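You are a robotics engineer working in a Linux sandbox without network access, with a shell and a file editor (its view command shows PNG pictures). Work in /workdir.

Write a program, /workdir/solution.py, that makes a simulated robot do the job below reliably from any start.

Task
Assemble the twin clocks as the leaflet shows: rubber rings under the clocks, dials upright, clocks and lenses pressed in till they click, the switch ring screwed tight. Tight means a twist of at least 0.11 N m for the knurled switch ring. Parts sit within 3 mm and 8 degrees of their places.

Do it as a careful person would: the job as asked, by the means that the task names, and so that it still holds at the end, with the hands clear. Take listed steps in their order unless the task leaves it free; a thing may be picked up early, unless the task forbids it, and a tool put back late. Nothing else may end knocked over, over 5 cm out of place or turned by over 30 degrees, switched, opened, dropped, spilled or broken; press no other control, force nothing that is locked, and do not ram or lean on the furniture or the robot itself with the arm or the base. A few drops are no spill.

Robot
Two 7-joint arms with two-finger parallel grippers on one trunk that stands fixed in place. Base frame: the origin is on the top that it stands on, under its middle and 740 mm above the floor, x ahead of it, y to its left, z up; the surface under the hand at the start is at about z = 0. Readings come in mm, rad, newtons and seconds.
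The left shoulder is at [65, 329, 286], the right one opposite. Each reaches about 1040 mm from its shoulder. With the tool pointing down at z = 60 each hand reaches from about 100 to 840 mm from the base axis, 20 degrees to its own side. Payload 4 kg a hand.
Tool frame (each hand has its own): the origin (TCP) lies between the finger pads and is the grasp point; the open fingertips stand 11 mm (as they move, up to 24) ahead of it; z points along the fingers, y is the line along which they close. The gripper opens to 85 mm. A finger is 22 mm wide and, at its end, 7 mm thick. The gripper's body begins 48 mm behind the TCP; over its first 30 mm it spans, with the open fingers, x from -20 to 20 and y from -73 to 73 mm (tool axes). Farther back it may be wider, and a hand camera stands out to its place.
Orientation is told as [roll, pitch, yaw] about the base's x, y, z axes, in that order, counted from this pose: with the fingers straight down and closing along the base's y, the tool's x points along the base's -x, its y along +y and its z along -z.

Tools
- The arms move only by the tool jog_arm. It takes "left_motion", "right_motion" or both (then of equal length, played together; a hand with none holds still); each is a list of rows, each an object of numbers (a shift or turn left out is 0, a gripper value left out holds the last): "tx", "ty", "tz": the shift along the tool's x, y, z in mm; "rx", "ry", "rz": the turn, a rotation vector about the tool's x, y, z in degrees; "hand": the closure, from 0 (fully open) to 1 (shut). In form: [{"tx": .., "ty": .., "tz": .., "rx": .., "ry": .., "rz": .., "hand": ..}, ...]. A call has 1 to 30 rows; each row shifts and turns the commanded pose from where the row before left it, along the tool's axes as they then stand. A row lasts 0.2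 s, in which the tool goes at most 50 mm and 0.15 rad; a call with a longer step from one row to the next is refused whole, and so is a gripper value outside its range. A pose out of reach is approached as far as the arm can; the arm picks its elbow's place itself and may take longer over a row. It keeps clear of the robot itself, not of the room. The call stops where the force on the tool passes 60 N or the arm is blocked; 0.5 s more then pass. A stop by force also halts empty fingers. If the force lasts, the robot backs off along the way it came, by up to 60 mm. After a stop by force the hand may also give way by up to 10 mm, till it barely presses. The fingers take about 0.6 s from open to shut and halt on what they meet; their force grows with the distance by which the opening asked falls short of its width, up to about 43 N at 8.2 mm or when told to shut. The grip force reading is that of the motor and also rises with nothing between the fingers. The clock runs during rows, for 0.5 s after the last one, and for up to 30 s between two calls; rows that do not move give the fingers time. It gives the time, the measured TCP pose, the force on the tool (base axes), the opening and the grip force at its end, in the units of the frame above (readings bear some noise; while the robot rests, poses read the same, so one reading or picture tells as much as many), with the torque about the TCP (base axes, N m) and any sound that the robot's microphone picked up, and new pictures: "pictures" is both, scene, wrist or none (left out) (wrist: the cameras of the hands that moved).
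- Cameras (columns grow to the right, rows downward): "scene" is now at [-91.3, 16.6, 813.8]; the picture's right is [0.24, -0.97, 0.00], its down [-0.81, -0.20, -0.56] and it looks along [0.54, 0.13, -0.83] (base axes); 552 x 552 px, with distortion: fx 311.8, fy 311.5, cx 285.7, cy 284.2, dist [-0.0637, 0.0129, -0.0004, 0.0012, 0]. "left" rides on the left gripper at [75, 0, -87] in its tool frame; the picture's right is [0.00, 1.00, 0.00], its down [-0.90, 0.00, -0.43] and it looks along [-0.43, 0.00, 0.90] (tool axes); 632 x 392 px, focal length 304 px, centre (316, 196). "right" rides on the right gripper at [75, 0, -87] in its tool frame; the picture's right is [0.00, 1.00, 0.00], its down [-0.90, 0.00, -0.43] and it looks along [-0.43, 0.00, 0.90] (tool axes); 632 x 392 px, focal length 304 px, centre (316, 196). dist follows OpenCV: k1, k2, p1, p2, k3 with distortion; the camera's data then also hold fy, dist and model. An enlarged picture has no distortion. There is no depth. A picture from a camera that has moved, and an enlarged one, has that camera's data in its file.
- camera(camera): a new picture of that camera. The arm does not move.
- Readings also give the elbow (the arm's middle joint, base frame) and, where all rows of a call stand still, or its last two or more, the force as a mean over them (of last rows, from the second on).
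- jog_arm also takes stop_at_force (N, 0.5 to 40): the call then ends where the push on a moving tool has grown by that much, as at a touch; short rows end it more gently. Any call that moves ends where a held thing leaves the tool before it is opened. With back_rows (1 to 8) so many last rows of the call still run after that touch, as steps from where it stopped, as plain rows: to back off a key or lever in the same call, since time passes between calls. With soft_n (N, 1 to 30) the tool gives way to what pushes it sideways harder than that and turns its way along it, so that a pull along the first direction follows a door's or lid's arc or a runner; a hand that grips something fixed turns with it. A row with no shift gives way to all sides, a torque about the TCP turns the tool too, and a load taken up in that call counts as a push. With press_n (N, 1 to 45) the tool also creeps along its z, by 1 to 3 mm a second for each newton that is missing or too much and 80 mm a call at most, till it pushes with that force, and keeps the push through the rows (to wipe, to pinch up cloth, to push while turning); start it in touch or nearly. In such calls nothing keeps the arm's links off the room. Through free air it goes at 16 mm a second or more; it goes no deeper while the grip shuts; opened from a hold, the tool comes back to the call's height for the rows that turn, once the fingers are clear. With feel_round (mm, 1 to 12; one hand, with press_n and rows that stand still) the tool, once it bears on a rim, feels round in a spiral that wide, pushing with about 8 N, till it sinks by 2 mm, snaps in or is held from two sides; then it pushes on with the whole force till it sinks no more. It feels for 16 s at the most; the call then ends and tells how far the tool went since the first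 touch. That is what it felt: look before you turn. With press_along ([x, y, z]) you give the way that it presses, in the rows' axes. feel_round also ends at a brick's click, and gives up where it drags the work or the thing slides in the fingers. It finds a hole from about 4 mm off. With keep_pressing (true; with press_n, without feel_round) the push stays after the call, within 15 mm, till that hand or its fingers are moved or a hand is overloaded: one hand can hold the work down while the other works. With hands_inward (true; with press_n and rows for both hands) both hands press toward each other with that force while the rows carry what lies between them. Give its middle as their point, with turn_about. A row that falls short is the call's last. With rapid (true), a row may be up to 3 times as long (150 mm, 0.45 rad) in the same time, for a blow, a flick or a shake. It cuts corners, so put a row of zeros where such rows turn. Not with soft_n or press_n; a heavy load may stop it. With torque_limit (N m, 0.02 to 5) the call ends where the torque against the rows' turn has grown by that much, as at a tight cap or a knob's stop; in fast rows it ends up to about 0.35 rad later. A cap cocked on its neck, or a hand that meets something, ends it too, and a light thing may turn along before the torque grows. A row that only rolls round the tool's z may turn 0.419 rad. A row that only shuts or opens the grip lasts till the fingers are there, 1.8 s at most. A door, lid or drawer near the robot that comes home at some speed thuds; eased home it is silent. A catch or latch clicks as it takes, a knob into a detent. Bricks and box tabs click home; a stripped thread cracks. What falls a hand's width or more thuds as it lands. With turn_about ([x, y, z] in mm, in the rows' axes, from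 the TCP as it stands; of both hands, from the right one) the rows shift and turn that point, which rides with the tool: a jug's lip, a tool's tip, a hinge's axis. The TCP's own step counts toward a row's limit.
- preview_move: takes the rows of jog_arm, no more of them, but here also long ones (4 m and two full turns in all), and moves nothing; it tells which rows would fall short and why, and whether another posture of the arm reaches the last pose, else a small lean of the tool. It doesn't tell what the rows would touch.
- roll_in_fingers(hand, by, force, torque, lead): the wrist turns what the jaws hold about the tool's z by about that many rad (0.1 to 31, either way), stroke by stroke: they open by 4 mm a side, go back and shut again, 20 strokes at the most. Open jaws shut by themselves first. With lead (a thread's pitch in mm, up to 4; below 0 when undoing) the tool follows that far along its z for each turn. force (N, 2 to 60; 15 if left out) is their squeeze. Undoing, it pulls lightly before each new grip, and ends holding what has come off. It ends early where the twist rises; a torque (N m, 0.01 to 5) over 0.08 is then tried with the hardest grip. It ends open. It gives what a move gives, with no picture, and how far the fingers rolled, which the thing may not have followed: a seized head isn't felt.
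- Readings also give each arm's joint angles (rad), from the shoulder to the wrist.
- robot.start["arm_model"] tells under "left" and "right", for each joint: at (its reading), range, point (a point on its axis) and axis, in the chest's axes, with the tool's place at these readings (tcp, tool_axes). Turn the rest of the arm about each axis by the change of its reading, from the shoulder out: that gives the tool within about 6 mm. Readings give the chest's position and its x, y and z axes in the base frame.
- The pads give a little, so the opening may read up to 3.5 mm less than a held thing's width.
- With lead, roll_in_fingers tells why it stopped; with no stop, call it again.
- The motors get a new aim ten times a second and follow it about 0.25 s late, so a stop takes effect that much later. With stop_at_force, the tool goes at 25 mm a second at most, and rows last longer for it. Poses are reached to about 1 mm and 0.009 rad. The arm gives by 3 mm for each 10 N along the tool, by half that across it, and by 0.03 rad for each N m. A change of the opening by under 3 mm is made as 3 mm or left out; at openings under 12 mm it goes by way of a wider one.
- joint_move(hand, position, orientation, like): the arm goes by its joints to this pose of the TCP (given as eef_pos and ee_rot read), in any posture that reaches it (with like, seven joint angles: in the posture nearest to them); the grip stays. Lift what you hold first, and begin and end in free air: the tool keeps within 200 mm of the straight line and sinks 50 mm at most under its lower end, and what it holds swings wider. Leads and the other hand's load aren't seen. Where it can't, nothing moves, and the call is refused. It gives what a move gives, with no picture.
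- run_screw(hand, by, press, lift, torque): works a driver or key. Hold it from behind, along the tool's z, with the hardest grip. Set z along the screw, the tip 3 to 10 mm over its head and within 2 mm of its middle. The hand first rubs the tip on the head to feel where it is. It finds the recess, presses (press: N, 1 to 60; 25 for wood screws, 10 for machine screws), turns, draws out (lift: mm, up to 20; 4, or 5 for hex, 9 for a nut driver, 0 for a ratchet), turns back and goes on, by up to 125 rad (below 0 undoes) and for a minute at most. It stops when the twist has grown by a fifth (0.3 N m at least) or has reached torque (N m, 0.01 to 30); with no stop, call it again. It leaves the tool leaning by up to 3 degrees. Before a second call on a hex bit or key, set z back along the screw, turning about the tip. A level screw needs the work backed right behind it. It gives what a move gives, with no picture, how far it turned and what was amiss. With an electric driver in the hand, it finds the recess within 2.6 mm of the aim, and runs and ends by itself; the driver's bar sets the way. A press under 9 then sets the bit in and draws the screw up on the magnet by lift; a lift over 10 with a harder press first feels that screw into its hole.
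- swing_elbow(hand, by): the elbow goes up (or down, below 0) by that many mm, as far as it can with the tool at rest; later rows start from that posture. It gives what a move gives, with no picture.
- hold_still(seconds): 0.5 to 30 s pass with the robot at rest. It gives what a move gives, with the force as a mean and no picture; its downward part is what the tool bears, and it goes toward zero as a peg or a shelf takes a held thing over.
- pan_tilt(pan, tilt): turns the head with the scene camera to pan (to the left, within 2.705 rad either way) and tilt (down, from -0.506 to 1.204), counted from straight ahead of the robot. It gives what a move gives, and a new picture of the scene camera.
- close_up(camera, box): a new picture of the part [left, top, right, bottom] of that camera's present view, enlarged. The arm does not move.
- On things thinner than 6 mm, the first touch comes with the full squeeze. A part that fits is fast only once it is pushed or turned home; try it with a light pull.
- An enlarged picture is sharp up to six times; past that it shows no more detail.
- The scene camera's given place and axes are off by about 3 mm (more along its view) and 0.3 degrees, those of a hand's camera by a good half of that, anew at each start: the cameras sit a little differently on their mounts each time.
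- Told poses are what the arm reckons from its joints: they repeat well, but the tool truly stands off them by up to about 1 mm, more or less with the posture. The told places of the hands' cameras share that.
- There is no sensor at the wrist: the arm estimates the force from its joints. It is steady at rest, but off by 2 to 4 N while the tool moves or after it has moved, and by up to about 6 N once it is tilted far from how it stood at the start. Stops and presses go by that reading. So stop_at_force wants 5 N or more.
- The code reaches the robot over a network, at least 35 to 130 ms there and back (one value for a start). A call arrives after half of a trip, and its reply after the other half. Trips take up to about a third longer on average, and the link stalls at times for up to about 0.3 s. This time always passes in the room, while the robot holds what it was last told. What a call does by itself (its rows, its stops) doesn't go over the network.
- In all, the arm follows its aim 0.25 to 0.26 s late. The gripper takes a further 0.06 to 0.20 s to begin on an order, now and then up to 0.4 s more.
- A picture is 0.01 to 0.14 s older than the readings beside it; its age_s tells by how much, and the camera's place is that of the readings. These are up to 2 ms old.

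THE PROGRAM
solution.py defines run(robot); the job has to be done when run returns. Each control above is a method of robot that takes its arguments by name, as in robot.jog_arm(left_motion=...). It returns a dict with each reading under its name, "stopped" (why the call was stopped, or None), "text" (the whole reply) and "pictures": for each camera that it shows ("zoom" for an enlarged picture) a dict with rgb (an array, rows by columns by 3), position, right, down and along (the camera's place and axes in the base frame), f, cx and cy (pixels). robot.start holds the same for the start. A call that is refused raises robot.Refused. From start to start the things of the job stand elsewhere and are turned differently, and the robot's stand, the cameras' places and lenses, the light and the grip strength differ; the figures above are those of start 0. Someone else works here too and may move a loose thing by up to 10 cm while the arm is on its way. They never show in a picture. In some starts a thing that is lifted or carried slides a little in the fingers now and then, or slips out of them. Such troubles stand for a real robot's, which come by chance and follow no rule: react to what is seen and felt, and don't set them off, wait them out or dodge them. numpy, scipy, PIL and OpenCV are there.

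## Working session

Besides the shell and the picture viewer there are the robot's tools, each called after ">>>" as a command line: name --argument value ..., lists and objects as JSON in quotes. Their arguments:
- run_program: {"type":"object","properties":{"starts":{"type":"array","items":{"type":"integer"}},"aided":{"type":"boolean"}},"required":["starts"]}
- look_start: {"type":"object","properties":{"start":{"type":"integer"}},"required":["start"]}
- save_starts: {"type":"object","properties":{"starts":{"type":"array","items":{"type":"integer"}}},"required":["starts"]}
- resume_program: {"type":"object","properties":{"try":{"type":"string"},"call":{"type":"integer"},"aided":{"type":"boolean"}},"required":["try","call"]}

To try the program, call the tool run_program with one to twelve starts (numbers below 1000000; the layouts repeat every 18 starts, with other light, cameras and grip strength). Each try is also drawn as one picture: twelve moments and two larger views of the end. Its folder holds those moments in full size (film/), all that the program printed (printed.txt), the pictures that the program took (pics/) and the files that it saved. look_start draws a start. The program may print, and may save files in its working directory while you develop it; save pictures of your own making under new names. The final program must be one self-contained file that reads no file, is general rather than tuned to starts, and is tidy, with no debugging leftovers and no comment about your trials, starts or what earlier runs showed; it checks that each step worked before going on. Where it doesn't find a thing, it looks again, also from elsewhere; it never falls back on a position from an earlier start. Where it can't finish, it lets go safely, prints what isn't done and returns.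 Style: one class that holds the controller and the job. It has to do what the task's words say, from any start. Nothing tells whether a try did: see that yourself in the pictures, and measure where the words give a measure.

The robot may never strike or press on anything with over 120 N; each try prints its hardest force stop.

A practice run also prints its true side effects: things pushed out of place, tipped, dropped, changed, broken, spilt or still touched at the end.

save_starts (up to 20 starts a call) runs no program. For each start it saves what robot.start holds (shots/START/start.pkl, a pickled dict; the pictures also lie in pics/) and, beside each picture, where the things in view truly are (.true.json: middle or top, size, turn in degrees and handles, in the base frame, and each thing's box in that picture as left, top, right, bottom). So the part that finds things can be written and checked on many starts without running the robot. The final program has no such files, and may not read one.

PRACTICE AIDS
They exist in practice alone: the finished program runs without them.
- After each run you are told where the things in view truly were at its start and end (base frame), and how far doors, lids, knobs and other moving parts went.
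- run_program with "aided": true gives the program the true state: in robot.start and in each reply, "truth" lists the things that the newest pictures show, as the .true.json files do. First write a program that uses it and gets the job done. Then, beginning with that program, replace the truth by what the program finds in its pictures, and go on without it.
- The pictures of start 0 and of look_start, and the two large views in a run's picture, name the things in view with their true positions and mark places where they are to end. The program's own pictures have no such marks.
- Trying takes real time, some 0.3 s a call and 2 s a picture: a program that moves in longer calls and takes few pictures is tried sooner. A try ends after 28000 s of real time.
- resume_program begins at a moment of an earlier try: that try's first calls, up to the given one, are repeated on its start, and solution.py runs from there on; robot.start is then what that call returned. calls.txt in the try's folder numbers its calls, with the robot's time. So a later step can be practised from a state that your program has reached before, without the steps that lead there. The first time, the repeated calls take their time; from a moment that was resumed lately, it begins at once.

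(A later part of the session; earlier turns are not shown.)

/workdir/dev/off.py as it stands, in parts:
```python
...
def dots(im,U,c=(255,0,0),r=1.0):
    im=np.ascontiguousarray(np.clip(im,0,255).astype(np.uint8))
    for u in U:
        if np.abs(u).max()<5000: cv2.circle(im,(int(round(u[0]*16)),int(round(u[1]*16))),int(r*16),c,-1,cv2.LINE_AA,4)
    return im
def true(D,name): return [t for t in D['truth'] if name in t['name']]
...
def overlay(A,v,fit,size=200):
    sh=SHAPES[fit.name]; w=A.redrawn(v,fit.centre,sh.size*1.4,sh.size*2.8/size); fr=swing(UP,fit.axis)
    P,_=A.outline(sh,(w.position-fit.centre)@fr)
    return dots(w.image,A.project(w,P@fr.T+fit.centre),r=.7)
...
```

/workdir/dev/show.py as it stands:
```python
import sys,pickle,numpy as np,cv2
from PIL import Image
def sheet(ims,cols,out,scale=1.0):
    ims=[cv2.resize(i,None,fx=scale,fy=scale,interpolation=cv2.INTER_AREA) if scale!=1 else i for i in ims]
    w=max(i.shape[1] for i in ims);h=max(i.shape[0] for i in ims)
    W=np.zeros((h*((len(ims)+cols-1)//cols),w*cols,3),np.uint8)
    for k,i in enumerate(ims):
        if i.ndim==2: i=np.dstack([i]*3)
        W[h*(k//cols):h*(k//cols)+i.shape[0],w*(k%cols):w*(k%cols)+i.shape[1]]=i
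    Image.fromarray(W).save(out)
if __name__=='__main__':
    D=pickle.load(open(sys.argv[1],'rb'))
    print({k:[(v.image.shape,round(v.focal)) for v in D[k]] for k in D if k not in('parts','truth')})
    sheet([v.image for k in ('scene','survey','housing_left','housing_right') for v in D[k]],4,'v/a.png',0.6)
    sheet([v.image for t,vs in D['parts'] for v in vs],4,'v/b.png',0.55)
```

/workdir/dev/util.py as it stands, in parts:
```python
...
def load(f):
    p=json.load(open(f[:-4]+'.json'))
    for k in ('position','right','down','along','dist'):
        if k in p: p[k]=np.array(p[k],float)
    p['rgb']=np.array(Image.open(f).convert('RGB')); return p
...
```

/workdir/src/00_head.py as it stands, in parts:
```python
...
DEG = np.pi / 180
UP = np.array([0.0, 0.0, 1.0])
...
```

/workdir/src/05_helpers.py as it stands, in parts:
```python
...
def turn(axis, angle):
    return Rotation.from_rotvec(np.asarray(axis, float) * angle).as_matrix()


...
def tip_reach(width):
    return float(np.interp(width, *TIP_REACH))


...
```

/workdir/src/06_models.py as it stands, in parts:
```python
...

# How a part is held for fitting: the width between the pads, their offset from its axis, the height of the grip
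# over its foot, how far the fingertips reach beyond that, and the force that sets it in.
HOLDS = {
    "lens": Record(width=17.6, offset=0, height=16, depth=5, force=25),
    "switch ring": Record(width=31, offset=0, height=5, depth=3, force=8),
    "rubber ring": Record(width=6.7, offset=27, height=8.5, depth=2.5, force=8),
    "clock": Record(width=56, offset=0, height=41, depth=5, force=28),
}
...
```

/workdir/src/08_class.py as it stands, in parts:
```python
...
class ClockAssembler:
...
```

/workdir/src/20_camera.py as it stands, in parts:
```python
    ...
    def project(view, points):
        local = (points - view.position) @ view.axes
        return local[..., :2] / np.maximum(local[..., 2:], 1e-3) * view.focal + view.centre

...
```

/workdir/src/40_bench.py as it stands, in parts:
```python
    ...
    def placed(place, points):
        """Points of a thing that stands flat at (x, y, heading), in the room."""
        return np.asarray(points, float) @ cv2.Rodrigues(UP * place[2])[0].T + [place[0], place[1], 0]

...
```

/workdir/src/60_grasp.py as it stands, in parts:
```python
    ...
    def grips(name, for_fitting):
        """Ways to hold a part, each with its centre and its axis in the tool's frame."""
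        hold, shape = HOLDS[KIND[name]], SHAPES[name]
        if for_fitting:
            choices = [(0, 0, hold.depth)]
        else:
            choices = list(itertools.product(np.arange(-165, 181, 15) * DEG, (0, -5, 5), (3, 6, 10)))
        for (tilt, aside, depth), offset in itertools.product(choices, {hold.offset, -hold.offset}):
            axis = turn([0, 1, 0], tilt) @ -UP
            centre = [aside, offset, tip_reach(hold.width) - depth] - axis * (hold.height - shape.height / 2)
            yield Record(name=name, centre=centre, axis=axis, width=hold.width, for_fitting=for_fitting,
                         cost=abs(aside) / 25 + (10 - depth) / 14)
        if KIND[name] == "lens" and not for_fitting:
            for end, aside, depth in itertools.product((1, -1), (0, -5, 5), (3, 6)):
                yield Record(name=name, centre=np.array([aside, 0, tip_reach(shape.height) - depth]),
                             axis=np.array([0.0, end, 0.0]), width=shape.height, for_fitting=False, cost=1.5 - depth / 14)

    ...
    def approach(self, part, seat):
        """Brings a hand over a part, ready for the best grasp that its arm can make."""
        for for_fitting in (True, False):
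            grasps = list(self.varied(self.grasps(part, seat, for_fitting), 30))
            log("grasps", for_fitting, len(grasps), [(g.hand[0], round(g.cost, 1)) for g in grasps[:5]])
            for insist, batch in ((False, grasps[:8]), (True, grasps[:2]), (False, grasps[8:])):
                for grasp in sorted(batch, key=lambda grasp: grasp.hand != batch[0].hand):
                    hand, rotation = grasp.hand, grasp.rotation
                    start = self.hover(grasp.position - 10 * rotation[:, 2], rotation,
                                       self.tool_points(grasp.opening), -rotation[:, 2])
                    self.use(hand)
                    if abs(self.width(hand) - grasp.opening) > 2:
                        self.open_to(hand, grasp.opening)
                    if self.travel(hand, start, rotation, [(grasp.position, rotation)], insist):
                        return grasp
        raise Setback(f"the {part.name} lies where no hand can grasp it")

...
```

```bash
    # --------------------------------------------------------------- fitting

    def seat_centre(self, seat, foot=None):
        height = (seat.foot if foot is None else foot) + SHAPES[seat.part].height / 2
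        return self.placed(self.housing, [*seat.at, height])

    def needle_aim(self):
        return heading(self.housing[2] + NEEDLE_AT_REST)

    def fitting_rotation(self, near):
        """The tool's orientation, close to a given one, that holds the part upright and a dial the right way up."""
        grip = self.grip
        rotation = swing(near @ grip.axis, UP) @ near
        if grip.needle is not None:
            needle = rotation @ grip.needle
            rotation = turn(UP, np.arctan2(*self.needle_aim()[1::-1]) - np.arctan2(*needle[1::-1])) @ rotation
        return rotation

    def tool_over(self, seat, foot, rotation):
        return self.seat_centre(seat, foot) - rotation @ self.grip.centre

    def foot_height(self):
        position, rotation = self.pose(self.grip.hand)
        return (position + rotation @ self.grip.centre)[2] - SHAPES[self.grip.name].height / 2

    def carry_to(self, seat):
        """Carries the held part to where the hand's camera looks down on its seat; tells whether that is in reach."""
        hand = self.grip.hand
        level = max(top[0, 2] for top in self.fixtures()) + HEADWAY + 12
        turns = (0, 30, -30, 60, -60, 90, -90, 135, -135, 180) if self.grip.needle is None else (0,)
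        rotations = [self.fitting_rotation(turn(UP, angle * DEG) @ self.pose(hand)[1]) for angle in turns]
        rotations.sort(key=lambda rotation: self.wrist_strain(hand, rotation) > 0.3)
        for insist, batch in ((False, rotations), (True, rotations[:1])):
            for rotation in batch:
                above, home = (self.tool_over(seat, foot, rotation) for foot in (level, seat.foot))
                if self.travel(hand, above - 50 * rotation[:, 0], rotation, [(above, rotation), (home, rotation)], insist):
                    return True
        return False

    def sight_seat(self, seat):
        """Measures the housing past the held part."""
        hand = self.grip.hand
        position, rotation = self.pose(hand)
        view = self.close_up(hand, self.seat_centre(seat, seat.mouth), 70)
        view = self.masked(view, [(self.load_points(self.grip) * 1.04) @ rotation.T + position])
        model = housing_model(self.fitted)
        place, quality = self.fit_flat([view], model, self.housing, (3, 2, 1.5, 1, 1), 0.4, slack=(2, 2, 0.015))
        log("sight seat", (place - self.housing) * [1, 1, 57.3], quality)
        save("seat", view, self, (model, place))
        if quality < 0.5:
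            raise Setback("the housing is not where it was")
        self.housing = place

    def press(self, hand, force, **options):
        """Presses straight down; tells whether a click was heard."""
        down = (self.pose(hand)[1].T @ -UP).tolist()
        reply = self.jog(hand, [{}] * 10, press_n=force, press_along=down, **options)
        log("press", force, options, self.pose(hand)[0], self.state[hand + "_contact_force"], brief(reply))
        return "snap" in reply["text"]

    def enter(self, seat):
        """Lowers the held part into the mouth of its seat, feeling for it if it does not slip in."""
        hand, kind = self.grip.hand, KIND[seat.part]
        position, rotation = self.pose(hand)
        rotation = self.fitting_rotation(rotation)
        level = self.foot_height()
        above, near = ((self.tool_over(seat, foot, rotation), rotation) for foot in (level, seat.mouth + 8))
        self.glide(hand, self.line(self.pose(hand), above, 20) + self.line(above, near, 15))
        inside = max(seat.foot + 3, seat.mouth - 20) if kind == "clock" else seat.mouth - 5
        self.move(hand, self.tool_over(seat, inside, rotation), rotation, step=2.5, stop_at_force=7)
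        log("enter foot", self.foot_height(), inside, self.state[hand + "_contact_force"], brief(self.state))
        clicked = "snap" in self.state["text"]
        if self.foot_height() > inside + 2.2:
            clicked |= self.press(hand, 10, feel_round=4)
            log("felt foot", self.foot_height())
        if self.foot_height() > seat.mouth - 2:
            self.withdraw(hand)
            raise Setback(f"the {seat.label} does not go in")
        return clicked

    def push_home(self, seat, hand):
        """Presses on the top of a lens or on the bezel of a clock with the fingertips."""
        width = 44 if KIND[seat.part] == "clock" else 0
        self.open_to(hand, width)
        rotation = swing(self.pose(hand)[1][:, 2], -UP) @ self.pose(hand)[1]
        top = self.seat_centre(seat) + UP * (SHAPES[seat.part].height / 2 + tip_reach(width))
        if not self.travel(hand, top + 30 * UP, rotation, [(top, rotation)]):
            raise Setback(f"the {seat.label} is out of reach")
        self.move(hand, top + UP, rotation, stop_at_force=7)
        clicked = self.press(hand, 34)
        self.withdraw(hand)
        return clicked

    def tighten(self, seat, hand):
        """Screws the switch ring down; tells whether the twist rose to the torque."""
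        for _ in range(4):
            self.state = self.robot.roll_in_fingers(hand=hand, by=10, force=30, torque=TIGHTENING_TORQUE, lead=THREAD_PITCH)
            log("roll", self.pose(hand)[0], brief(self.state))
            if "rose to the torque" in self.state["text"]:
                return True
        return False

    def fasten(self, seat):
        hand, kind = self.grip.hand, KIND[seat.part]
        fast = self.enter(seat)
        fast = fast or self.press(hand, HOLDS[kind].force)
        log("pressed foot", self.foot_height(), seat.foot)
        if kind == "switch ring":
            self.grip = None
            fast = self.tighten(seat, hand)
            self.open_to(hand, 44)
            self.withdraw(hand)
        else:
            self.let_go(10)
            fast = fast or kind == "rubber ring" or self.push_home(seat, hand)
        if fast:
            self.fastened.add(seat.label)

    def sits(self, seat, part):
        """Whether a part is on its seat, straight and at the right depth."""
        miss = part.centre - self.seat_centre(seat)
        log("sits?", seat.label, miss, angle_between(part.axis, UP) / DEG, part.scores.ravel())
        return (self.plausible(part) and np.linalg.norm(miss[:2]) < 3 and abs(miss[2]) < 2
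                and angle_between(part.axis, UP) < 6 * DEG)

    def inspect(self, seat, hand):
        """Looks at a seat from two sides; tells whether its part is on it as it should be."""
        centre = self.seat_centre(seat)
        views = self.two_views(centre, SHAPES[seat.part].size + 14, [hand] + self.hands_for(centre))
        part = self.refine(seat.part, views, centre, UP, (2, 2, 2, 0.06, 0.06))
        for view in views: save("inspect", view, self, part)
        if KIND[seat.part] == "clock":
            needle, clarity, _ = self.read_dial(views, part)
            log("dial error", wrap(np.arctan2(*needle[1::-1]) - self.housing[2] - NEEDLE_AT_REST) / DEG, clarity)
        return self.sits(seat, part)

    def advance(self, seat):
        """One round towards filling a seat: fetch the part, then fit it or set it down for a better grasp."""
        self.survey()
        if not self.grip:
            self.pick(self.find(seat), seat)
        hand = self.grip.hand
        if self.grip.for_fitting and self.carry_to(seat):
            self.sight_seat(seat)
            if self.look_in_hand():
                self.fasten(seat)
                if self.inspect(seat, hand) and seat.label in self.fastened:
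                    self.fitted.append(seat)
                    return
                raise Setback(f"the {seat.label} is not home")
        self.look_in_hand()
        self.set_down()

    def recover(self):
        """After a setback: notes a part that is lost, and lifts both hands clear."""
        grip = self.grip
        if grip and abs(self.width(grip.hand) - grip.width) > 3.2:
            self.grip = None
        for hand in HANDS:
            self.withdraw(hand)

    def attempt(self, step, *arguments):
        try:
            step(*arguments)
            return True
        except (Setback, self.robot.Refused) as setback:
            print(f"Setback: {setback}")
        try:
            self.recover()
        except (Setback, self.robot.Refused) as setback:
            print(f"Setback: {setback}")
        return False

    def assemble(self):
        self.hints = []
        if any(self.attempt(self.learn_bench, pan) for pan in (0.15, 0.15, 0.4, -0.1)):
            for seat in SEATS:
                for _ in range(ROUNDS):
                    if seat not in self.fitted:
                        log("-----", seat.label, self.state["clock"])
                        self.attempt(self.advance, seat)
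        for hand in HANDS:
            self.attempt(self.park, hand)
        missing = [seat.label for seat in SEATS if seat not in self.fitted]
        print("Not done: " + ", ".join(missing) if missing else "The twin clocks are assembled.")


def run(robot):
    ClockAssembler(robot).assemble()
EOF
cat > src/90_debug.py <<'EOF'


ROUNDS = 4
np.set_printoptions(precision=2, suppress=True, linewidth=200)
COUNT = [0]
def log(*a):
    print(*[round(float(x), 2) if isinstance(x, (float, np.floating)) else x for x in a])
def brief(reply):
    return [l[:230] for l in reply["text"].splitlines() if any(k in l for k in ("heard", "stopped", "first touch", "rolled"))]
def save(tag, view, A, what):
    import pickle
    COUNT[0] += 1
    pickle.dump((view, what), open("%03d_%s.pkl" % (COUNT[0], tag), "wb"))
EOF
python - <<'EOF'
p='/workdir/src/10_motion.py'; s=open(p).read()
s=s.replace("""    def tool_points(self, width, grip=None):
        load = [SHAPES[grip.name].corners[::3] @ swing(UP, grip.axis).T + grip.centre] if grip else []
""","""    @staticmethod
    def load_points(grip):
        return SHAPES[grip.name].corners[::3] @ swing(UP, grip.axis).T * 1.05 + grip.centre

    def tool_points(self, width, grip=None):
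        load = [self.load_points(grip)] if grip else []
""")
open(p,'w').write(s)
p='/workdir/src/70_job.py'; s=open(p).read()
s=s.replace("(self.load_points(self.grip) * 1.04)","self.load_points(self.grip)")
open(p,'w').write(s)
EOF
echo 'cat /workdir/src/*.py > /workdir/solution.py && python -c "import ast;ast.parse(open(\"/workdir/solution.py\").read())"' > build.sh; sh build.sh
cat > dev/t2.py <<'EOF'
from off import *
def log(*a): pass
for s in STARTS:
    A,D=benched(s); A.overview=D['scene'][1:]
    A.state={h+'_ee_rot':[0,0,0] for h in HANDS}; A.state.update({h+'_eef_pos':PARKING[h] for h in HANDS})
    for t,vs in D['parts']:
        n=NAME[t['name']]; c=np.array(t['centre'])
        if not(t['tilt'] or c[0]<200 or s==1): continue
        f=A.recognise(n,vs,c); f.views=vs; f.needle=None; seat=[x for x in SEATS if x.part==n][0]
        for ff in (True,False):
            t0=time.time(); G=A.grasps(f,seat,ff)
            if G:
                g=G[0]; print(s,n,f.centre.round(),f.axis,ff,len(G),'%.1fs'%(time.time()-t0),g.hand,'%.1f'%g.cost,'grip',g.grip.centre,'phi %.0f'%(angle_between(g.grip.axis,-UP)/DEG),'z',g.rotation[:,2],g.opening,'stand' if A.ways_to_rest(g.grip,[heading(0)])[0].axis[2]==1 else 'lie'); break
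        else: print(s,n,f.centre,f.axis,'NONE')
EOF
python dev/t2.py
```

```text
0 blue lens [149.03 379.86  11.75] [-0.    0.01 -1.  ] NONE
1 black clock [ 370. -195.   42.] [ 0. -0.  1.] True 96 0.1s right 0.4 grip [ 0.    0.   31.59] phi 0 z [-0.  0. -1.] 73 stand
1 switch ring [ 265. -130.   23.] [-0.  0.  1.] True 96 0.1s left 1.3 grip [ 0.    0.   20.41] phi 0 z [ 0. -0. -1.] 48 stand
1 white clock [365. -95.  42.] [0. 0. 1.] True 96 0.1s right 0.4 grip [ 0.    0.   31.59] phi 0 z [-0. -0. -1.] 73 stand
1 green lens [261. 239.  30.] [ 0. -0.  1.] True 48 0.1s right 0.6 grip [ 0.    0.   23.36] phi 0 z [-0.  0. -1.] 34.6 stand
1 blue lens [174. 286.  12.] [-0. -0.  1.] True 32 0.1s right 0.5 grip [ 0.    0.   23.36] phi 0 z [ 0.  0. -1.] 34.6 stand
1 rubber ring [317. 299.  24.] [0. 0. 1.] True 144 0.1s right 1.1 grip [ 0.   27.   24.72] phi 0 z [-0. -0. -1.] 23.7 stand
1 rubber ring [405. 209.  24.] [0. 0. 1.] True 192 0.1s left 1.0 grip [  0.   -27.    24.72] phi 0 z [-0. -0. -1.] 23.7 stand
1 orange lens [330. 211.  30.] [-0. -0.  1.] True 96 0.1s right 0.7 grip [ 0.    0.   23.36] phi 0 z [ 0.  0. -1.] 34.6 stand
2 orange lens [193. 192.  10.] [-1.   -0.02 -0.02] False 120 0.4s right 2.2 grip [-2.17  0.   24.19] phi 45 z [ 0.72  0.01 -0.69] 34.6 stand
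2 green lens [194. 220.  10.] [-0.99 -0.16 -0.03] False 66 0.4s right 2.6 grip [-2.17  0.   24.19] phi 45 z [ 0.72  0.12 -0.69] 25.6 stand
6 white clock [ 424. -162.   27.] [0.99 0.06 0.12] False 1516 0.8s right 0.9 grip [-12.02   0.    21.61] phi 45 z [-0.63  0.14 -0.77] 73 stand
6 blue lens [131. 287.  12.] [ 0. -0.  1.] False 647 0.5s right 0.3 grip [ 1.04  0.   18.22] phi 15 z [-0.16  0.2  -0.97] 34.6 stand
7 white clock [465. -42.  30.] [0.91 0.01 0.42] False 835 0.6s right 1.1 grip [14.72  0.   18.09] phi 60 z [-0.09 -0.   -1.  ] 73 stand
7 blue lens [197. 302.  12.] [-0. -0.  1.] False 87 0.4s right 0.7 grip [ 5.    0.   18.36] phi 0 z [ 0.  0. -1.] 34.6 stand
8 orange lens [135. 195.  12.] [0. 0. 1.] False 205 0.5s right 0.3 grip [ 5.    0.   18.36] phi 0 z [-0. -0. -1.] 34.6 stand
8 blue lens [149. 258.  30.] [-0. -0.  1.] True 32 0.0s right 0.4 grip [ 0.    0.   23.36] phi 0 z [ 0.  0. -1.] 34.6 stand
8 rubber ring [370. 245.  21.] [0.56 0.05 0.83] False 430 0.5s left 0.6 grip [  0.78 -27.    24.12] phi 15 z [-0.34  0.03 -0.94] 23.7 stand
9 white clock [409.  10.  31.] [0.87 0.   0.48] False 814 0.8s right 0.7 grip [12.02  0.   21.61] phi 45 z [-0.29 -0.18 -0.94] 73 stand
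9 green lens [184. 342.  30.] [0. 0. 1.] True 32 0.0s right 1.6 grip [ 0.    0.   23.36] phi 0 z [ 0.  0. -1.] 34.6 stand
10 blue lens [138. 238.  12.] [0. 0. 1.] True 8 0.1s right 0.4 grip [ 0.    0.   23.36] phi 0 z [-0. -0. -1.] 34.6 stand
11 blue lens [150. 353.   9.] [ 0.99  0.04 -0.12] False 20 0.3s left 2.8 grip [-2.17  0.   24.19] phi 45 z [-0.79 -0.03 -0.62] 34.6 stand
11 rubber ring [439. 362.  20.] [0.51 0.   0.86] True 68 0.1s left 0.8 grip [ 0.   27.   24.72] phi 0 z [-0.51 -0.   -0.86] 23.7 stand
12 orange lens [ 41. 270.   9.] [ 0.84 -0.54 -0.02] False 2 0.4s right 7.0 grip [-5.    0.   20.91] phi 90 z [ 0.12  0.23 -0.97] 41.0 lie
12 blue lens [131. 283.  12.] [0. 0. 1.] False 536 0.5s right 0.3 grip [ 1.04  0.   18.22] phi 15 z [-0.19  0.18 -0.97] 34.6 stand
13 rubber ring [442. 260.  18.] [ 0.46 -0.01  0.89] True 36 0.1s left 0.7 grip [  0.   -27.    24.72] phi 0 z [-0.46  0.01 -0.89] 23.7 stand
15 white clock [ 463. -102.   26.] [ 0.99 -0.01  0.12] False 844 0.6s right 1.0 grip [-14.72   0.    18.09] phi 60 z [-0.39  0.23 -0.89] 73 stand
15 orange lens [150. 230.  12.] [ 0.35 -0.18 -0.92] False 10 0.2s right 5.8 grip [-7.    0.   17.89] phi 150 z [-0.11  0.05 -0.99] 34.6 lie
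17 blue lens [163. 382.  12.] [-0. -0.  1.] True 32 0.1s right 1.9 grip [ 0.    0.   23.36] phi 0 z [ 0.  0. -1.] 34.6 stand
17 rubber ring [426. 293.  21.] [0.56 0.04 0.83] False 304 0.5s left 0.7 grip [ 0.78 27.   24.12] phi 15 z [-0.33  0.05 -0.94] 23.7 stand
```

```bash
cd /workdir && python - <<'EOF'
p='/workdir/src/60_grasp.py'; s=open(p).read()
s=s.replace("""            choices = [(0, 0, hold.depth)]
        else:
            choices = list(itertools.product(np.arange(-165, 181, 15) * DEG, (0, -5, 5), (3, 6, 10)))
        for (tilt, aside, depth), offset in itertools.product(choices, {hold.offset, -hold.offset}):
            axis = turn([0, 1, 0], tilt) @ -UP
            centre = [aside, offset, tip_reach(hold.width) - depth] - axis * (hold.height - shape.height / 2)
""","""            choices = [0], (0,) if shape.bore else (0, -5, 5), [hold.depth], hold.heights[:1]
        else:
            choices = np.arange(-165, 181, 15) * DEG, (0, -5, 5), (3, 6, 10), hold.heights
        for tilt, aside, depth, height, offset in itertools.product(*choices, {hold.offset, -hold.offset}):
            axis = turn([0, 1, 0], tilt) @ -UP
            centre = [aside, offset, tip_reach(hold.width) - depth] - axis * (height - shape.height / 2)
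""").replace("cost=abs(aside) / 25 + (10 - depth) / 14)","cost=abs(aside) / (4 if for_fitting else 25) + (10 - depth) / 14)")
open(p,'w').write(s)
p='/workdir/src/06_models.py'; s=open(p).read()
s=s.replace("height=16, depth","heights=(16, 12), depth").replace("height=5, depth","heights=(5,), depth").replace("height=8.5, depth","heights=(8.5,), depth").replace("height=41, depth","heights=(41,), depth")
s=s.replace("the height of the grip\n","the heights of a grip\n")
open(p,'w').write(s)
EOF
sh build.sh; python dev/t2.py | grep -E "^(0|7|8|12|15) "
```

```text
0 blue lens [149.03 379.86  11.75] [-0.    0.01 -1.  ] NONE
7 white clock [465. -42.  30.] [0.91 0.01 0.42] False 835 0.7s right 1.1 grip [14.72  0.   18.09] phi 60 z [-0.09 -0.   -1.  ] 73 stand
7 blue lens [197. 302.  12.] [-0. -0.  1.] True 4 0.0s right 2.1 grip [ 5.    0.   23.36] phi 0 z [ 0.  0. -1.] 34.6 stand
8 orange lens [135. 195.  12.] [0. 0. 1.] True 8 0.1s right 1.7 grip [ 5.    0.   23.36] phi 0 z [-0. -0. -1.] 34.6 stand
8 blue lens [149. 258.  30.] [-0. -0.  1.] True 76 0.1s right 0.4 grip [ 0.    0.   23.36] phi 0 z [ 0.  0. -1.] 34.6 stand
8 rubber ring [370. 245.  21.] [0.56 0.05 0.83] False 430 0.5s left 0.6 grip [  0.78 -27.    24.12] phi 15 z [-0.34  0.03 -0.94] 23.7 stand
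12 orange lens [ 41. 270.   9.] [ 0.84 -0.54 -0.02] False 2 0.6s right 7.0 grip [-5.    0.   20.91] phi 90 z [ 0.12  0.23 -0.97] 41.0 lie
12 blue lens [131. 283.  12.] [0. 0. 1.] False 799 0.9s right 0.3 grip [ 1.04  0.   18.22] phi 15 z [-0.19  0.18 -0.97] 34.6 stand
15 white clock [ 463. -102.   26.] [ 0.99 -0.01  0.12] False 844 0.7s right 1.0 grip [-14.72   0.    18.09] phi 60 z [-0.39  0.23 -0.89] 73 stand
15 orange lens [150. 230.  12.] [ 0.35 -0.18 -0.92] False 42 0.2s right 5.3 grip [-5.    0.   21.36] phi 105 z [-0.7   0.35 -0.62] 34.6 lie
```

>>> run_program --starts '[3]'

```text
start 3: the program ran to its end; ended at 580 s after 403 calls; force stops 1, the hardest at 60 N; side effects: none; picture: runs/017_start3/film.png
truly, at the start (base frame, mm): clock housing middle [319.0, 150.0, 59.0], turned -90.0 degrees; rubber mounting ring middle [361.0, 385.0, 24.0], turned -90.0 degrees; rubber mounting ring middle [361.0, 293.0, 24.0], turned -90.0 degrees; green lamp lens middle [222.0, 316.0, 30.0], turned -88.0 degrees; orange lamp lens middle [295.0, 329.0, 30.0], turned 93.0 degrees; blue lamp lens middle [214.0, 387.0, 30.0], turned 89.0 degrees; black speedometer middle [394.0, -95.0, 42.0], turned -53.0 degrees; white rev counter middle [413.0, 6.0, 42.0], turned 3.0 degrees; knurled switch ring middle [266.0, -30.0, 23.0], turned -90.0 degrees; clock parts board middle [321.0, 150.0, 13.0], turned -90.0 degrees; water tub middle [516.0, 650.0, 28.0], turned -90.0 degrees; clocks leaflet middle [574.0, 182.0, 133.0], turned -90.0 degrees
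truly, at the end (base frame, mm): clock housing middle [319.0, 151.0, 59.0], turned -90.0 degrees; rubber mounting ring middle [361.0, 385.0, 24.0], turned -90.0 degrees; rubber mounting ring middle [361.0, 293.0, 24.0], turned -90.0 degrees; green lamp lens middle [303.0, 187.0, 79.0], turned -88.0 degrees; orange lamp lens middle [303.0, 151.0, 79.0], turned 93.0 degrees; blue lamp lens middle [303.0, 115.0, 79.0], turned 121.0 degrees; black speedometer middle [369.0, 201.0, 95.0], turned -86.0 degrees; white rev counter middle [369.0, 101.0, 95.0], turned -90.0 degrees; knurled switch ring middle [252.0, 151.0, 91.0], turned -103.0 degrees; yellow duster middle [359.0, -393.0, 22.0], its own corners [[418.0, -370.0, 5.0], [465.0, -434.0, 17.0], [309.0, -335.0, 43.0], [354.0, -303.0, 1.0]], 20% lying open; water tub middle [516.0, 650.0, 28.0], turned -90.0 degrees; clocks leaflet middle [574.0, 182.0, 133.0], turned -90.0 degrees; clock parts board middle [321.0, 150.0, 13.0], turned -90.0 degrees
te clock 477.5
survey [-0.34  0.04 -0.  ] 0.86
examine rubber ring [359.85 385.56  23.  ] -> [360.66 385.69  23.5 ] [ 0. -0.  1.] [0.92 0.54 0.93 0.54]
grasps True 24 [('l', np.float64(1.1)), ('l', np.float64(1.1)), ('l', np.float64(1.1)), ('l', np.float64(1.1)), ('l', np.float64(1.1))]
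grasps False 30 [('l', np.float64(1.0)), ('l', np.float64(1.0)), ('l', np.float64(1.0)), ('l', np.float64(1.1)), ('l', np.float64(1.1))]
Setback: the rubber ring lies where no hand can grasp it
Setback: the left arm was stopped on its way: stopped in row 2 (left hand): the arm was blocked (forearm on something outside); the commanded pose is now the measured one
----- black clock 496.6
survey [-0.36  0.1  -0.  ] 0.86
examine black clock [398.2  -97.52  53.  ] -> [394.09 -94.26  42.  ] [-0. -0.  1.] [0.73 0.53 0.65 0.45]
dial 173.02 0.87 black clock
grasps True 30 [('r', np.float64(0.4)), ('r', np.float64(0.4)), ('r', np.float64(0.4)), ('r', np.float64(0.4)), ('r', np.float64(0.4))]
grasp right [ 0.    0.   31.59] [ 0.  0. -1.] tool z [ 0.  0. -1.] x [0.35 0.94 0.  ] 73 0.36
confirm [-0.5   0.01 -0.  ] [0.69 0.52]
down [0.41 0.25 0.41] None [-0.6, 1.3, 1.8]
closed 55.9 31.9 [0.7, 1.6, 1.8]
sight seat [-0.15  0.66  0.01] 0.76
in hand [-0.33 -0.49  0.29] [-0.19 -0.08 -0.  ] [0.61 0.55]
needle in hand 0.49 0.87
enter foot 85.81 85.5 [-0.6, -1.1, -0.3] []
press 28 {} [369.1 200.6 126.5] [-4.3, -6.3, 25.6] ['heard: snap']
pressed foot 70.41 71.0
dial error 4.39 0.54
sits? black clock [ 0.44  1.25 -1.43] 3.65 [0.65 0.58 0.75 0.56]
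----- white clock 534.0
survey [ 0.06 -0.34 -0.01] 0.76
examine white clock [419.01   5.9   53.  ] -> [416.54   8.38  42.  ] [-0. -0.  1.] [0.7  0.5  0.66 0.53]
dial -129.99 0.67 white clock
grasps True 30 [('r', np.float64(0.4)), ('r', np.float64(0.4)), ('r', np.float64(0.4)), ('r', np.float64(0.4)), ('r', np.float64(0.4))]
grasp right [ 0.    0.   31.59] [ 0.  0. -1.] tool z [ 0.  0. -1.] x [-0.41  0.91 -0.  ] 73 0.36
confirm [ 0.38 -0.02  0.  ] [0.65 0.48]
down [-0.72 -0.06 -0.09] None [-0.3, -0.4, 1.7]
closed 55.9 31.5 [-0.1, 0.6, 1.2]
sight seat [-0.51 -0.08 -0.11] 0.75
in hand [-0.79 -0.36 -0.72] [ 0.35 -0.01 -0.  ] [0.62 0.51]
needle in hand 3.55 0.52
enter foot 85.42 85.5 [-0.4, -0.7, -0.3] []
press 28 {} [369.6 101.  127.1] [-4.0, -8.6, 25.7] ['heard: snap']
pressed foot 70.82 71.0
dial error -1.03 0.67
sits? white clock [-1.56 -0.13 -0.97] 3.56 [0.67 0.54 0.59 0.54]
Not done: rubber ring under the black clock, rubber ring under the white clock
```

```bash
cd /workdir && sed -i 's/(g.hand\[0\], round(g.cost, 1)) for g in grasps\[:5\]\]/g.hand[0] + "%.1f" % g.cost for g in grasps[:4]]/' src/60_grasp.py; cut -c1-260 runs/017_start3/printed.txt | head -90; grep -n -i -E "block|force" runs/017_start3/calls.txt | grep -v stop_at | cut -c1-220 | head -20
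```

```text
spot housing [320. 152.   0.] 2.14
calibrate right 3 [318.44 150.12   0.  ] 0.87 [ 0.66  0.14 -3.08  0.96  0.66  0.24]
head 0.89
----- green lens 26.4
survey [-0.02 -0.06  0.  ] 0.89
examine green lens [224.54 320.52  33.  ] -> [221.3 316.1  30. ] [0. 0. 1.] [0.65 0.44 0.69 0.36]
grasps True 24 [('r', np.float64(1.1)), ('r', np.float64(1.1)), ('r', np.float64(1.1)), ('r', np.float64(1.1)), ('r', np.float64(1.1))]
grasp right [ 0.    0.   23.36] [ 0.  0. -1.] tool z [-0. -0. -1.] x [-0.37  0.93 -0.  ] 34.6 1.08
confirm [-0.12 -0.23 -0.  ] [0.77 0.42]
down [-0.38  0.43 -0.26] None [0.7, 0.1, 0.7]
closed 18.0 31.9 [0.7, 0.1, 0.6]
sight seat [ 0.43 -0.02 -0.01] 0.92
in hand [-0.19  0.04 -0.39] [0.54 0.02 0.01] [0.47 0.39]
enter foot 72.08 72.3 [0.4, 0.2, 0.6] []
press 25 {} [302.6 186.4 102.2] [-4.6, -9.5, 25.6] ['heard: snap']
pressed foot 67.38 67.0
sits? green lens [-0.24  0.01  1.53] 0.66 [0.74 0.44 0.69 0.47]
----- orange lens 64.2
survey [-0.38 -0.04  0.  ] 0.89
examine orange lens [291.74 327.42  33.  ] -> [293.97 329.76  30.  ] [0. 0. 1.] [0.53 0.41 0.72 0.48]
grasps True 24 [('r', np.float64(1.6)), ('r', np.float64(1.6)), ('r', np.float64(1.6)), ('r', np.float64(1.6)), ('r', np.float64(1.6))]
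grasp right [ 0.    0.   23.36] [ 0.  0. -1.] tool z [-0. -0. -1.] x [ 0.9   0.43 -0.  ] 34.6 1.58
confirm [ 0.1  -0.49 -0.  ] [0.75 0.45]
down [ 0.43 -0.37  0.44] None [-0.3, -0.9, 0.1]
closed 18.0 31.8 [-0.3, -0.9, 0.1]
sight seat [-0.43  0.18  0.01] 0.8
in hand [-0.2  -0.26 -0.43] [-0.11  0.01 -0.  ] [0.47 0.41]
enter foot 72.13 72.3 [1.4, -1.1, 0.5] []
press 25 {} [302.7 149.9 102.3] [-5.2, -8.7, 25.3] ['heard: snap']
pressed foot 67.13 67.0
sits? orange lens [0.02 0.29 1.67] 0.57 [0.81 0.44 0.72 0.47]
----- blue lens 106.7
survey [ 0.08 -0.07  0.  ] 0.88
examine blue lens [211.24 388.3   33.  ] -> [213.1  386.82  30.  ] [-0. -0.  1.] [0.52 0.45 0.63 0.4 ]
grasps True 0 []
grasps False 30 [('r', np.float64(0.6)), ('r', np.float64(0.6)), ('r', np.float64(0.6)), ('r', np.float64(0.6)), ('r', np.float64(0.7))]
grasp right [-7.    0.   17.82] [ 0.5   0.   -0.87] tool z [ 0.13  0.48 -0.87] x [0.23 0.83 0.5 ] 34.6 0.61
confirm [0.16 0.59 0.  ] [0.92 0.47]
down [-0.4   0.53  0.37] None [-0.8, 0.6, 2.7]
closed 17.5 31.9 [-0.9, 0.3, 2.5]
in hand [-0.01  0.06  0.33] [1.34 0.   0.8 ] [0.48 0.37]
set down at [350.38  -4.74  18.  ] tool z [-0.14  0.51 -0.85] axis [-0.  0.  1.]
landed [-0.21  0.71  0.19] None [-1.4, -1.5, 0.4]
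----- blue lens 148.0
survey [ 0.1  -0.13  0.  ] 0.88
examine blue lens [353.79  -2.55  33.  ] -> [349.52  -3.59  30.  ] [0. 0. 1.] [0.8  0.47 0.6  0.37]
grasps True 30 [('r', np.float64(0.4)), ('r', np.float64(0.4)), ('r', np.float64(0.4)), ('r', np.float64(0.4)), ('r', np.float64(0.4))]
grasp right [ 0.    0.   23.36] [ 0.  0. -1.] tool z [-0. -0. -1.] x [-0.35  0.94 -0.  ] 34.6 0.36
confirm [ 0.39 -0.25 -0.  ] [0.81 0.48]
down [ 0.29 -0.36  0.14] None [-1.2, -1.2, 2.5]
closed 17.5 32.1 [-1.2, -1.2, 2.4]
Setback: the right arm was stopped on its way: stopped in row 5 (right hand): the held thing left the tool; the commanded pose is now the measured one
Setback: the left arm was stopped on its way: stopped in row 3 (left hand): the force on the tool passed its limit at 60 N (the readings are from after the stop); the commanded pose is now the measured one
----- blue lens 172.4
survey [ 0.09 -0.09  0.  ] 0.89
examine blue lens [354.97  -2.74  31.  ] -> [351.01  -3.41  30.  ] [-0. -0.  1.] [0.85 0.46 0.5  0.35]
grasps True 30 [('r', np.float64(0.4)), ('r', np.float64(0.4)), ('r', np.float64(0.4)), ('r', np.float64(0.4)), ('r', np.float64(0.4))]
grasp right [ 0.    0.   23.36] [ 0.  0. -1.] tool z [ 0.  0. -1.] x [0.25 0.97 0.  ] 34.6 0.36
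confirm [-0.2  -0.37 -0.  ] [0.79 0.43]
down [ 0.29 -0.33 -0.36] None [0.9, -1.7, 1.7]
closed 17.5 32.0 [0.9, -1.8, 1.7]
sight seat [0.1  0.23 0.04] 0.92
in hand [ 0.25 -0.24  0.59] [-0.01  0.    0.  ] [0.47 0.48]
enter foot 72.62 72.3 [0.8, -2.0, 1.6] []
press 25 {} [302.9 113.2 102.1] [-5.3, -8.5, 25.2] ['heard: snap']
pressed foot 66.82 67.0
sits? blue lens [-0.08 -0.16  1.6 ] 0.62 [0.84 0.49 0.69 0.51]
----- switch ring 210.7
survey [ 0.11 -0.2  -0.  ] 0.87
examine switch ring [267.73 -30.15  25.  ] -> [265.7  -29.62  23.  ] [0. 0. 1.] [0.79 0.43 0.64 0.39]
grasps True 30 [('r', np.float64(1.0)), ('r', np.float64(1.0)), ('r', np.float64(1.0)), ('r', np.float64(1.0)), ('r', np.float64(1.0))]
grasp right [ 0.    0.   20.41] [ 0.  0. -1.] tool z [-0. -0. -1.] x [-0.46  0.89  0.  ] 48 1.0
confirm [ 0.16 -0.43  0.  ] [0.61 0.43]
down [-0.26 -0.15  0.09] None [-1.4, 0.4, 2.5]
closed 31.9 31.6 [-1.1, -0.3, 1.7]
sight seat [ 0.35 -0.17 -0.08] 0.85
in hand [ 0.08 -0.11 -0.34] [ 0.28 -0.01  0.  ] [0.47 0.36]
enter foot 89.34 90.0 [-0.3, -0.8, -0.1] ["stopped in row 6 (right hand): the force on the tool changed by as much as was asked; the commanded pose now lies on the row's line, as far along as the tool got"]
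press 8 {} [252.1 150.4 114.4] [-1.8, -3.6, 7.6] []
pressed foot 89.34 86.0
roll [251.7 150.9 113.7] ['fingers rolled: 10.001']
roll [251.6 150.2 112.9] ['fingers rolled: 8.831', 'stopped: the twist at the wrist rose to the torque asked for']
sits? switch ring [-0.37  0.6   0.43] 0.12 [0.7  0.45 0.65 0.39]
----- rubber ring under the black clock 339.3
survey [-0.38  0.11 -0.  ] 0.87
examine rubber ring [359.87 385.66  23.  ] -> [360.65 385.46  23.5 ] [-0. -0.  1.] [0.92 0.53 0.93 0.53]
grasps True 24 [('l', np.float64(1.1)), ('l', np.float64(1.1)), ('l', np.float64(1.1)), ('l', np.float64(1.1)), ('l', np.float64(1.1))]
grasps False 30 [('l', np.float64(1.0)), ('l', np.float64(1.0)), ('l', np.float64(1.0)), ('l', np.float64(1.1)), ('l', np.float64(1.1))]
Setback: the rubber ring lies where no hand can grasp it
Setback: the left arm was stopped on its way: stopped in row 2 (left hand): the arm was blocked (forearm on something outside); the commanded pose is now the measured one
```

View /workdir/runs/017_start3/film.png

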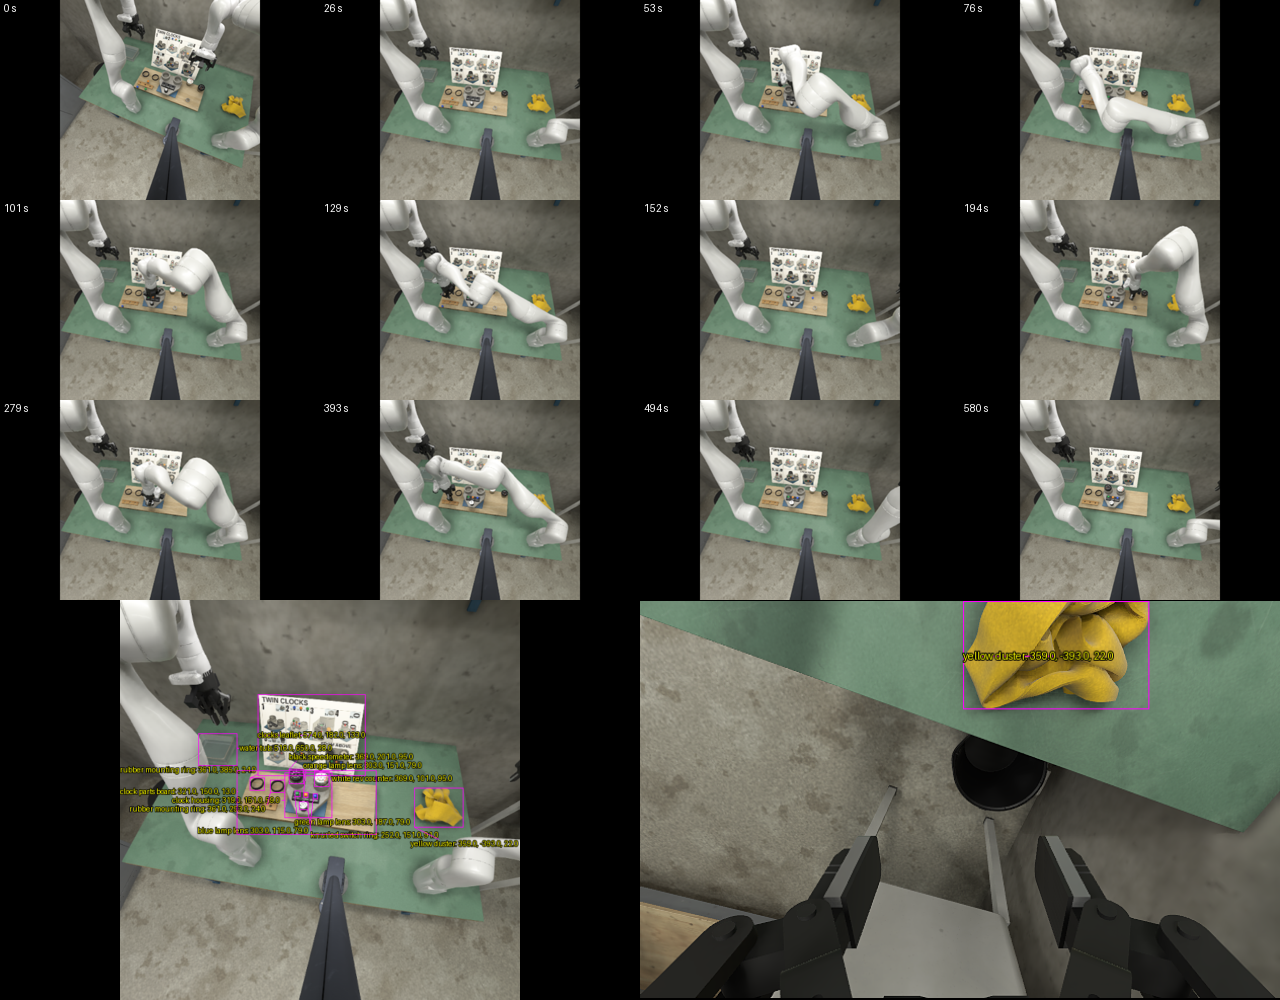

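```bash
cd /workdir && python - <<'EOF'
import pickle,numpy as np
for s in range(18):
    S=pickle.load(open(f'shots/{s}/start.pkl','rb'))
    T=__import__('json').load(open(__import__('glob').glob(f'shots/{s}/pics/*scene.true.json')[0]))
    T=T if isinstance(T,list) else T['things']
    b=[t for t in T if 'board' in t['name']]
    print(s,np.round(S['left_eef_pos']),np.round(S['left_ee_rot'],2),np.round(S['right_eef_pos']),np.round(S['right_ee_rot'],2),b[0]['centre'] if b else None, np.round(S['left_elbow']))
EOF
head -12 runs/017_start3/calls.txt | cut -c1-200; tail -3 runs/017_start3/calls.txt | cut -c1-200; ls runs/017_start3 | head -50
```

```text
0 [368. 399. 346.] [ 0.  0. -0.] [376.  20. 358.] [0. 0. 0.] [321.0, 150.0, 13.0] [150. 613. 584.]
1 [336. 169. 382.] [-0.  0.  0.] [ 351. -136.  359.] [0. 0. 0.] [321.0, 50.0, 13.0] [ 68. 332. 707.]
2 [501. 213. 302.] [-0. -0.  0.] [ 356. -121.  391.] [0. 0. 0.] [321.0, 50.0, 13.0] [251. 400. 654.]
3 [458. 468. 293.] [0. 0. 0.] [376. -10. 284.] [0. 0. 0.] [321.0, 150.0, 13.0] [191. 323. 686.]
4 [358. 116. 384.] [0. 0. 0.] [ 430. -163.  289.] [0. 0. 0.] [321.0, 0.0, 13.0] [117. 318. 703.]
5 [398. 231. 350.] [0. 0. 0.] [ 441. -133.  309.] [ 0.  0. -0.] [321.0, 50.0, 13.0] [103. 333. 704.]
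6 [320. 198. 393.] [0. 0. 0.] [ 362. -102.  324.] [0. 0. 0.] [277.0, 53.0, 13.0] [ 42. 347. 706.]
7 [384. 254. 354.] [0. 0. 0.] [374. -34. 338.] [0. 0. 0.] [321.0, 100.0, 13.0] [186. 498. 651.]
8 [311. 212. 392.] [0. 0. 0.] [454. -72. 262.] [0. 0. 0.] [269.0, 62.0, 13.0] [ 30. 353. 705.]
9 [493. 518. 285.] [0. 0. 0.] [376. -12. 262.] [0. 0. 0.] [271.0, 150.0, 13.0] [259. 317. 656.]
10 [436. 148. 293.] [0. 0. 0.] [ 483. -250.  297.] [ 0. -0.  0.] [271.0, 0.0, 13.0] [203. 344. 681.]
11 [386. 382. 344.] [ 0. -0.  0.] [375.  30. 262.] [0. 0. 0.] [321.0, 150.0, 13.0] [ 92. 492. 673.]
12 [311. 212. 392.] [ 0. -0.  0.] [452. -86. 261.] [ 0.  0. -0.] [271.0, 50.0, 13.0] [ 52. 389. 702.]
13 [514. 309. 298.] [ 0. -0.  0.] [ 449. -101.  295.] [0. 0. 0.] [321.0, 50.0, 13.0] [264. 501. 612.]
14 [328. 184. 392.] [0. 0. 0.] [ 446. -114.  263.] [0. 0. 0.] [271.0, 50.0, 13.0] [ 54. 338. 707.]
15 [394. 238. 372.] [-0.  0.  0.] [ 360. -108.  378.] [0. 0. 0.] [321.0, 50.0, 13.0] [181. 469. 664.]
16 [477. 260. 310.] [ 0.    0.   -0.01] [450. -96. 292.] [0. 0. 0.] [321.0, 50.0, 13.0] [242. 465. 641.]
17 [359. 287. 359.] [0. 0. 0.] [374. -37. 299.] [0. 0. 0.] [317.0, 134.0, 13.0] [167. 534. 638.]
1 0.8 s jog_arm
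2 0.8 s preview_move
3 4.5 s jog_arm
4 5.8 s pan_tilt
5 6.8 s jog_arm
6 6.8 s close_up
7 6.9 s close_up
8 9.1 s jog_arm
9 9.2 s preview_move
10 13.7 s jog_arm
11 13.8 s close_up
12 13.8 s preview_move
401 575.4 s jog_arm
402 575.5 s preview_move
403 580.1 s jog_arm
001_seat.pkl
002_inhand.pkl
003_inspect.pkl
004_inspect.pkl
005_seat.pkl
006_inhand.pkl
007_inspect.pkl
008_inspect.pkl
009_inhand.pkl
010_seat.pkl
011_inhand.pkl
012_inspect.pkl
013_inspect.pkl
014_seat.pkl
015_inhand.pkl
016_inspect.pkl
017_inspect.pkl
018_seat.pkl
019_inhand.pkl
020_inspect.pkl
021_inspect.pkl
022_seat.pkl
023_inhand.pkl
024_inspect.pkl
025_inspect.pkl
calls.txt
film
film.png
pics
printed.txt
solution.py
```

```bash
cd /workdir && cat > dev/ov.py <<'EOF'
from off import *
run=sys.argv[1]; pats=sys.argv[2].split(','); size=int(sys.argv[3]) if len(sys.argv)>3 else 230
A=ClockAssembler(Fake); ims=[]
for f in sorted(glob.glob(f'/workdir/runs/{run}*/*.pkl')):
    if not any(p in f.split('/')[-1] for p in pats): continue
    v,w=pickle.load(open(f,'rb')); v=Record(**vars(v)); v.image=(v.image*(0.5+0.5*v.seen[...,None])).astype(np.uint8)
    if isinstance(w,tuple):
        im=dots(v.image,A.project(v,A.placed(w[1],w[0].edges[0])),r=1.5); im=cv2.resize(im,(size,int(size*392/632)),interpolation=cv2.INTER_AREA)
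    else: im=overlay(A,v,w,size)
    cv2.putText(im,f.split('/')[-1][:-4],(2,12),0,0.4,(255,255,0)); ims.append(im)
sheet(ims,1400//size,'/workdir/v/a.png',1)
EOF
python dev/ov.py 017 inhand,inspect
```

```text
(no output)
```

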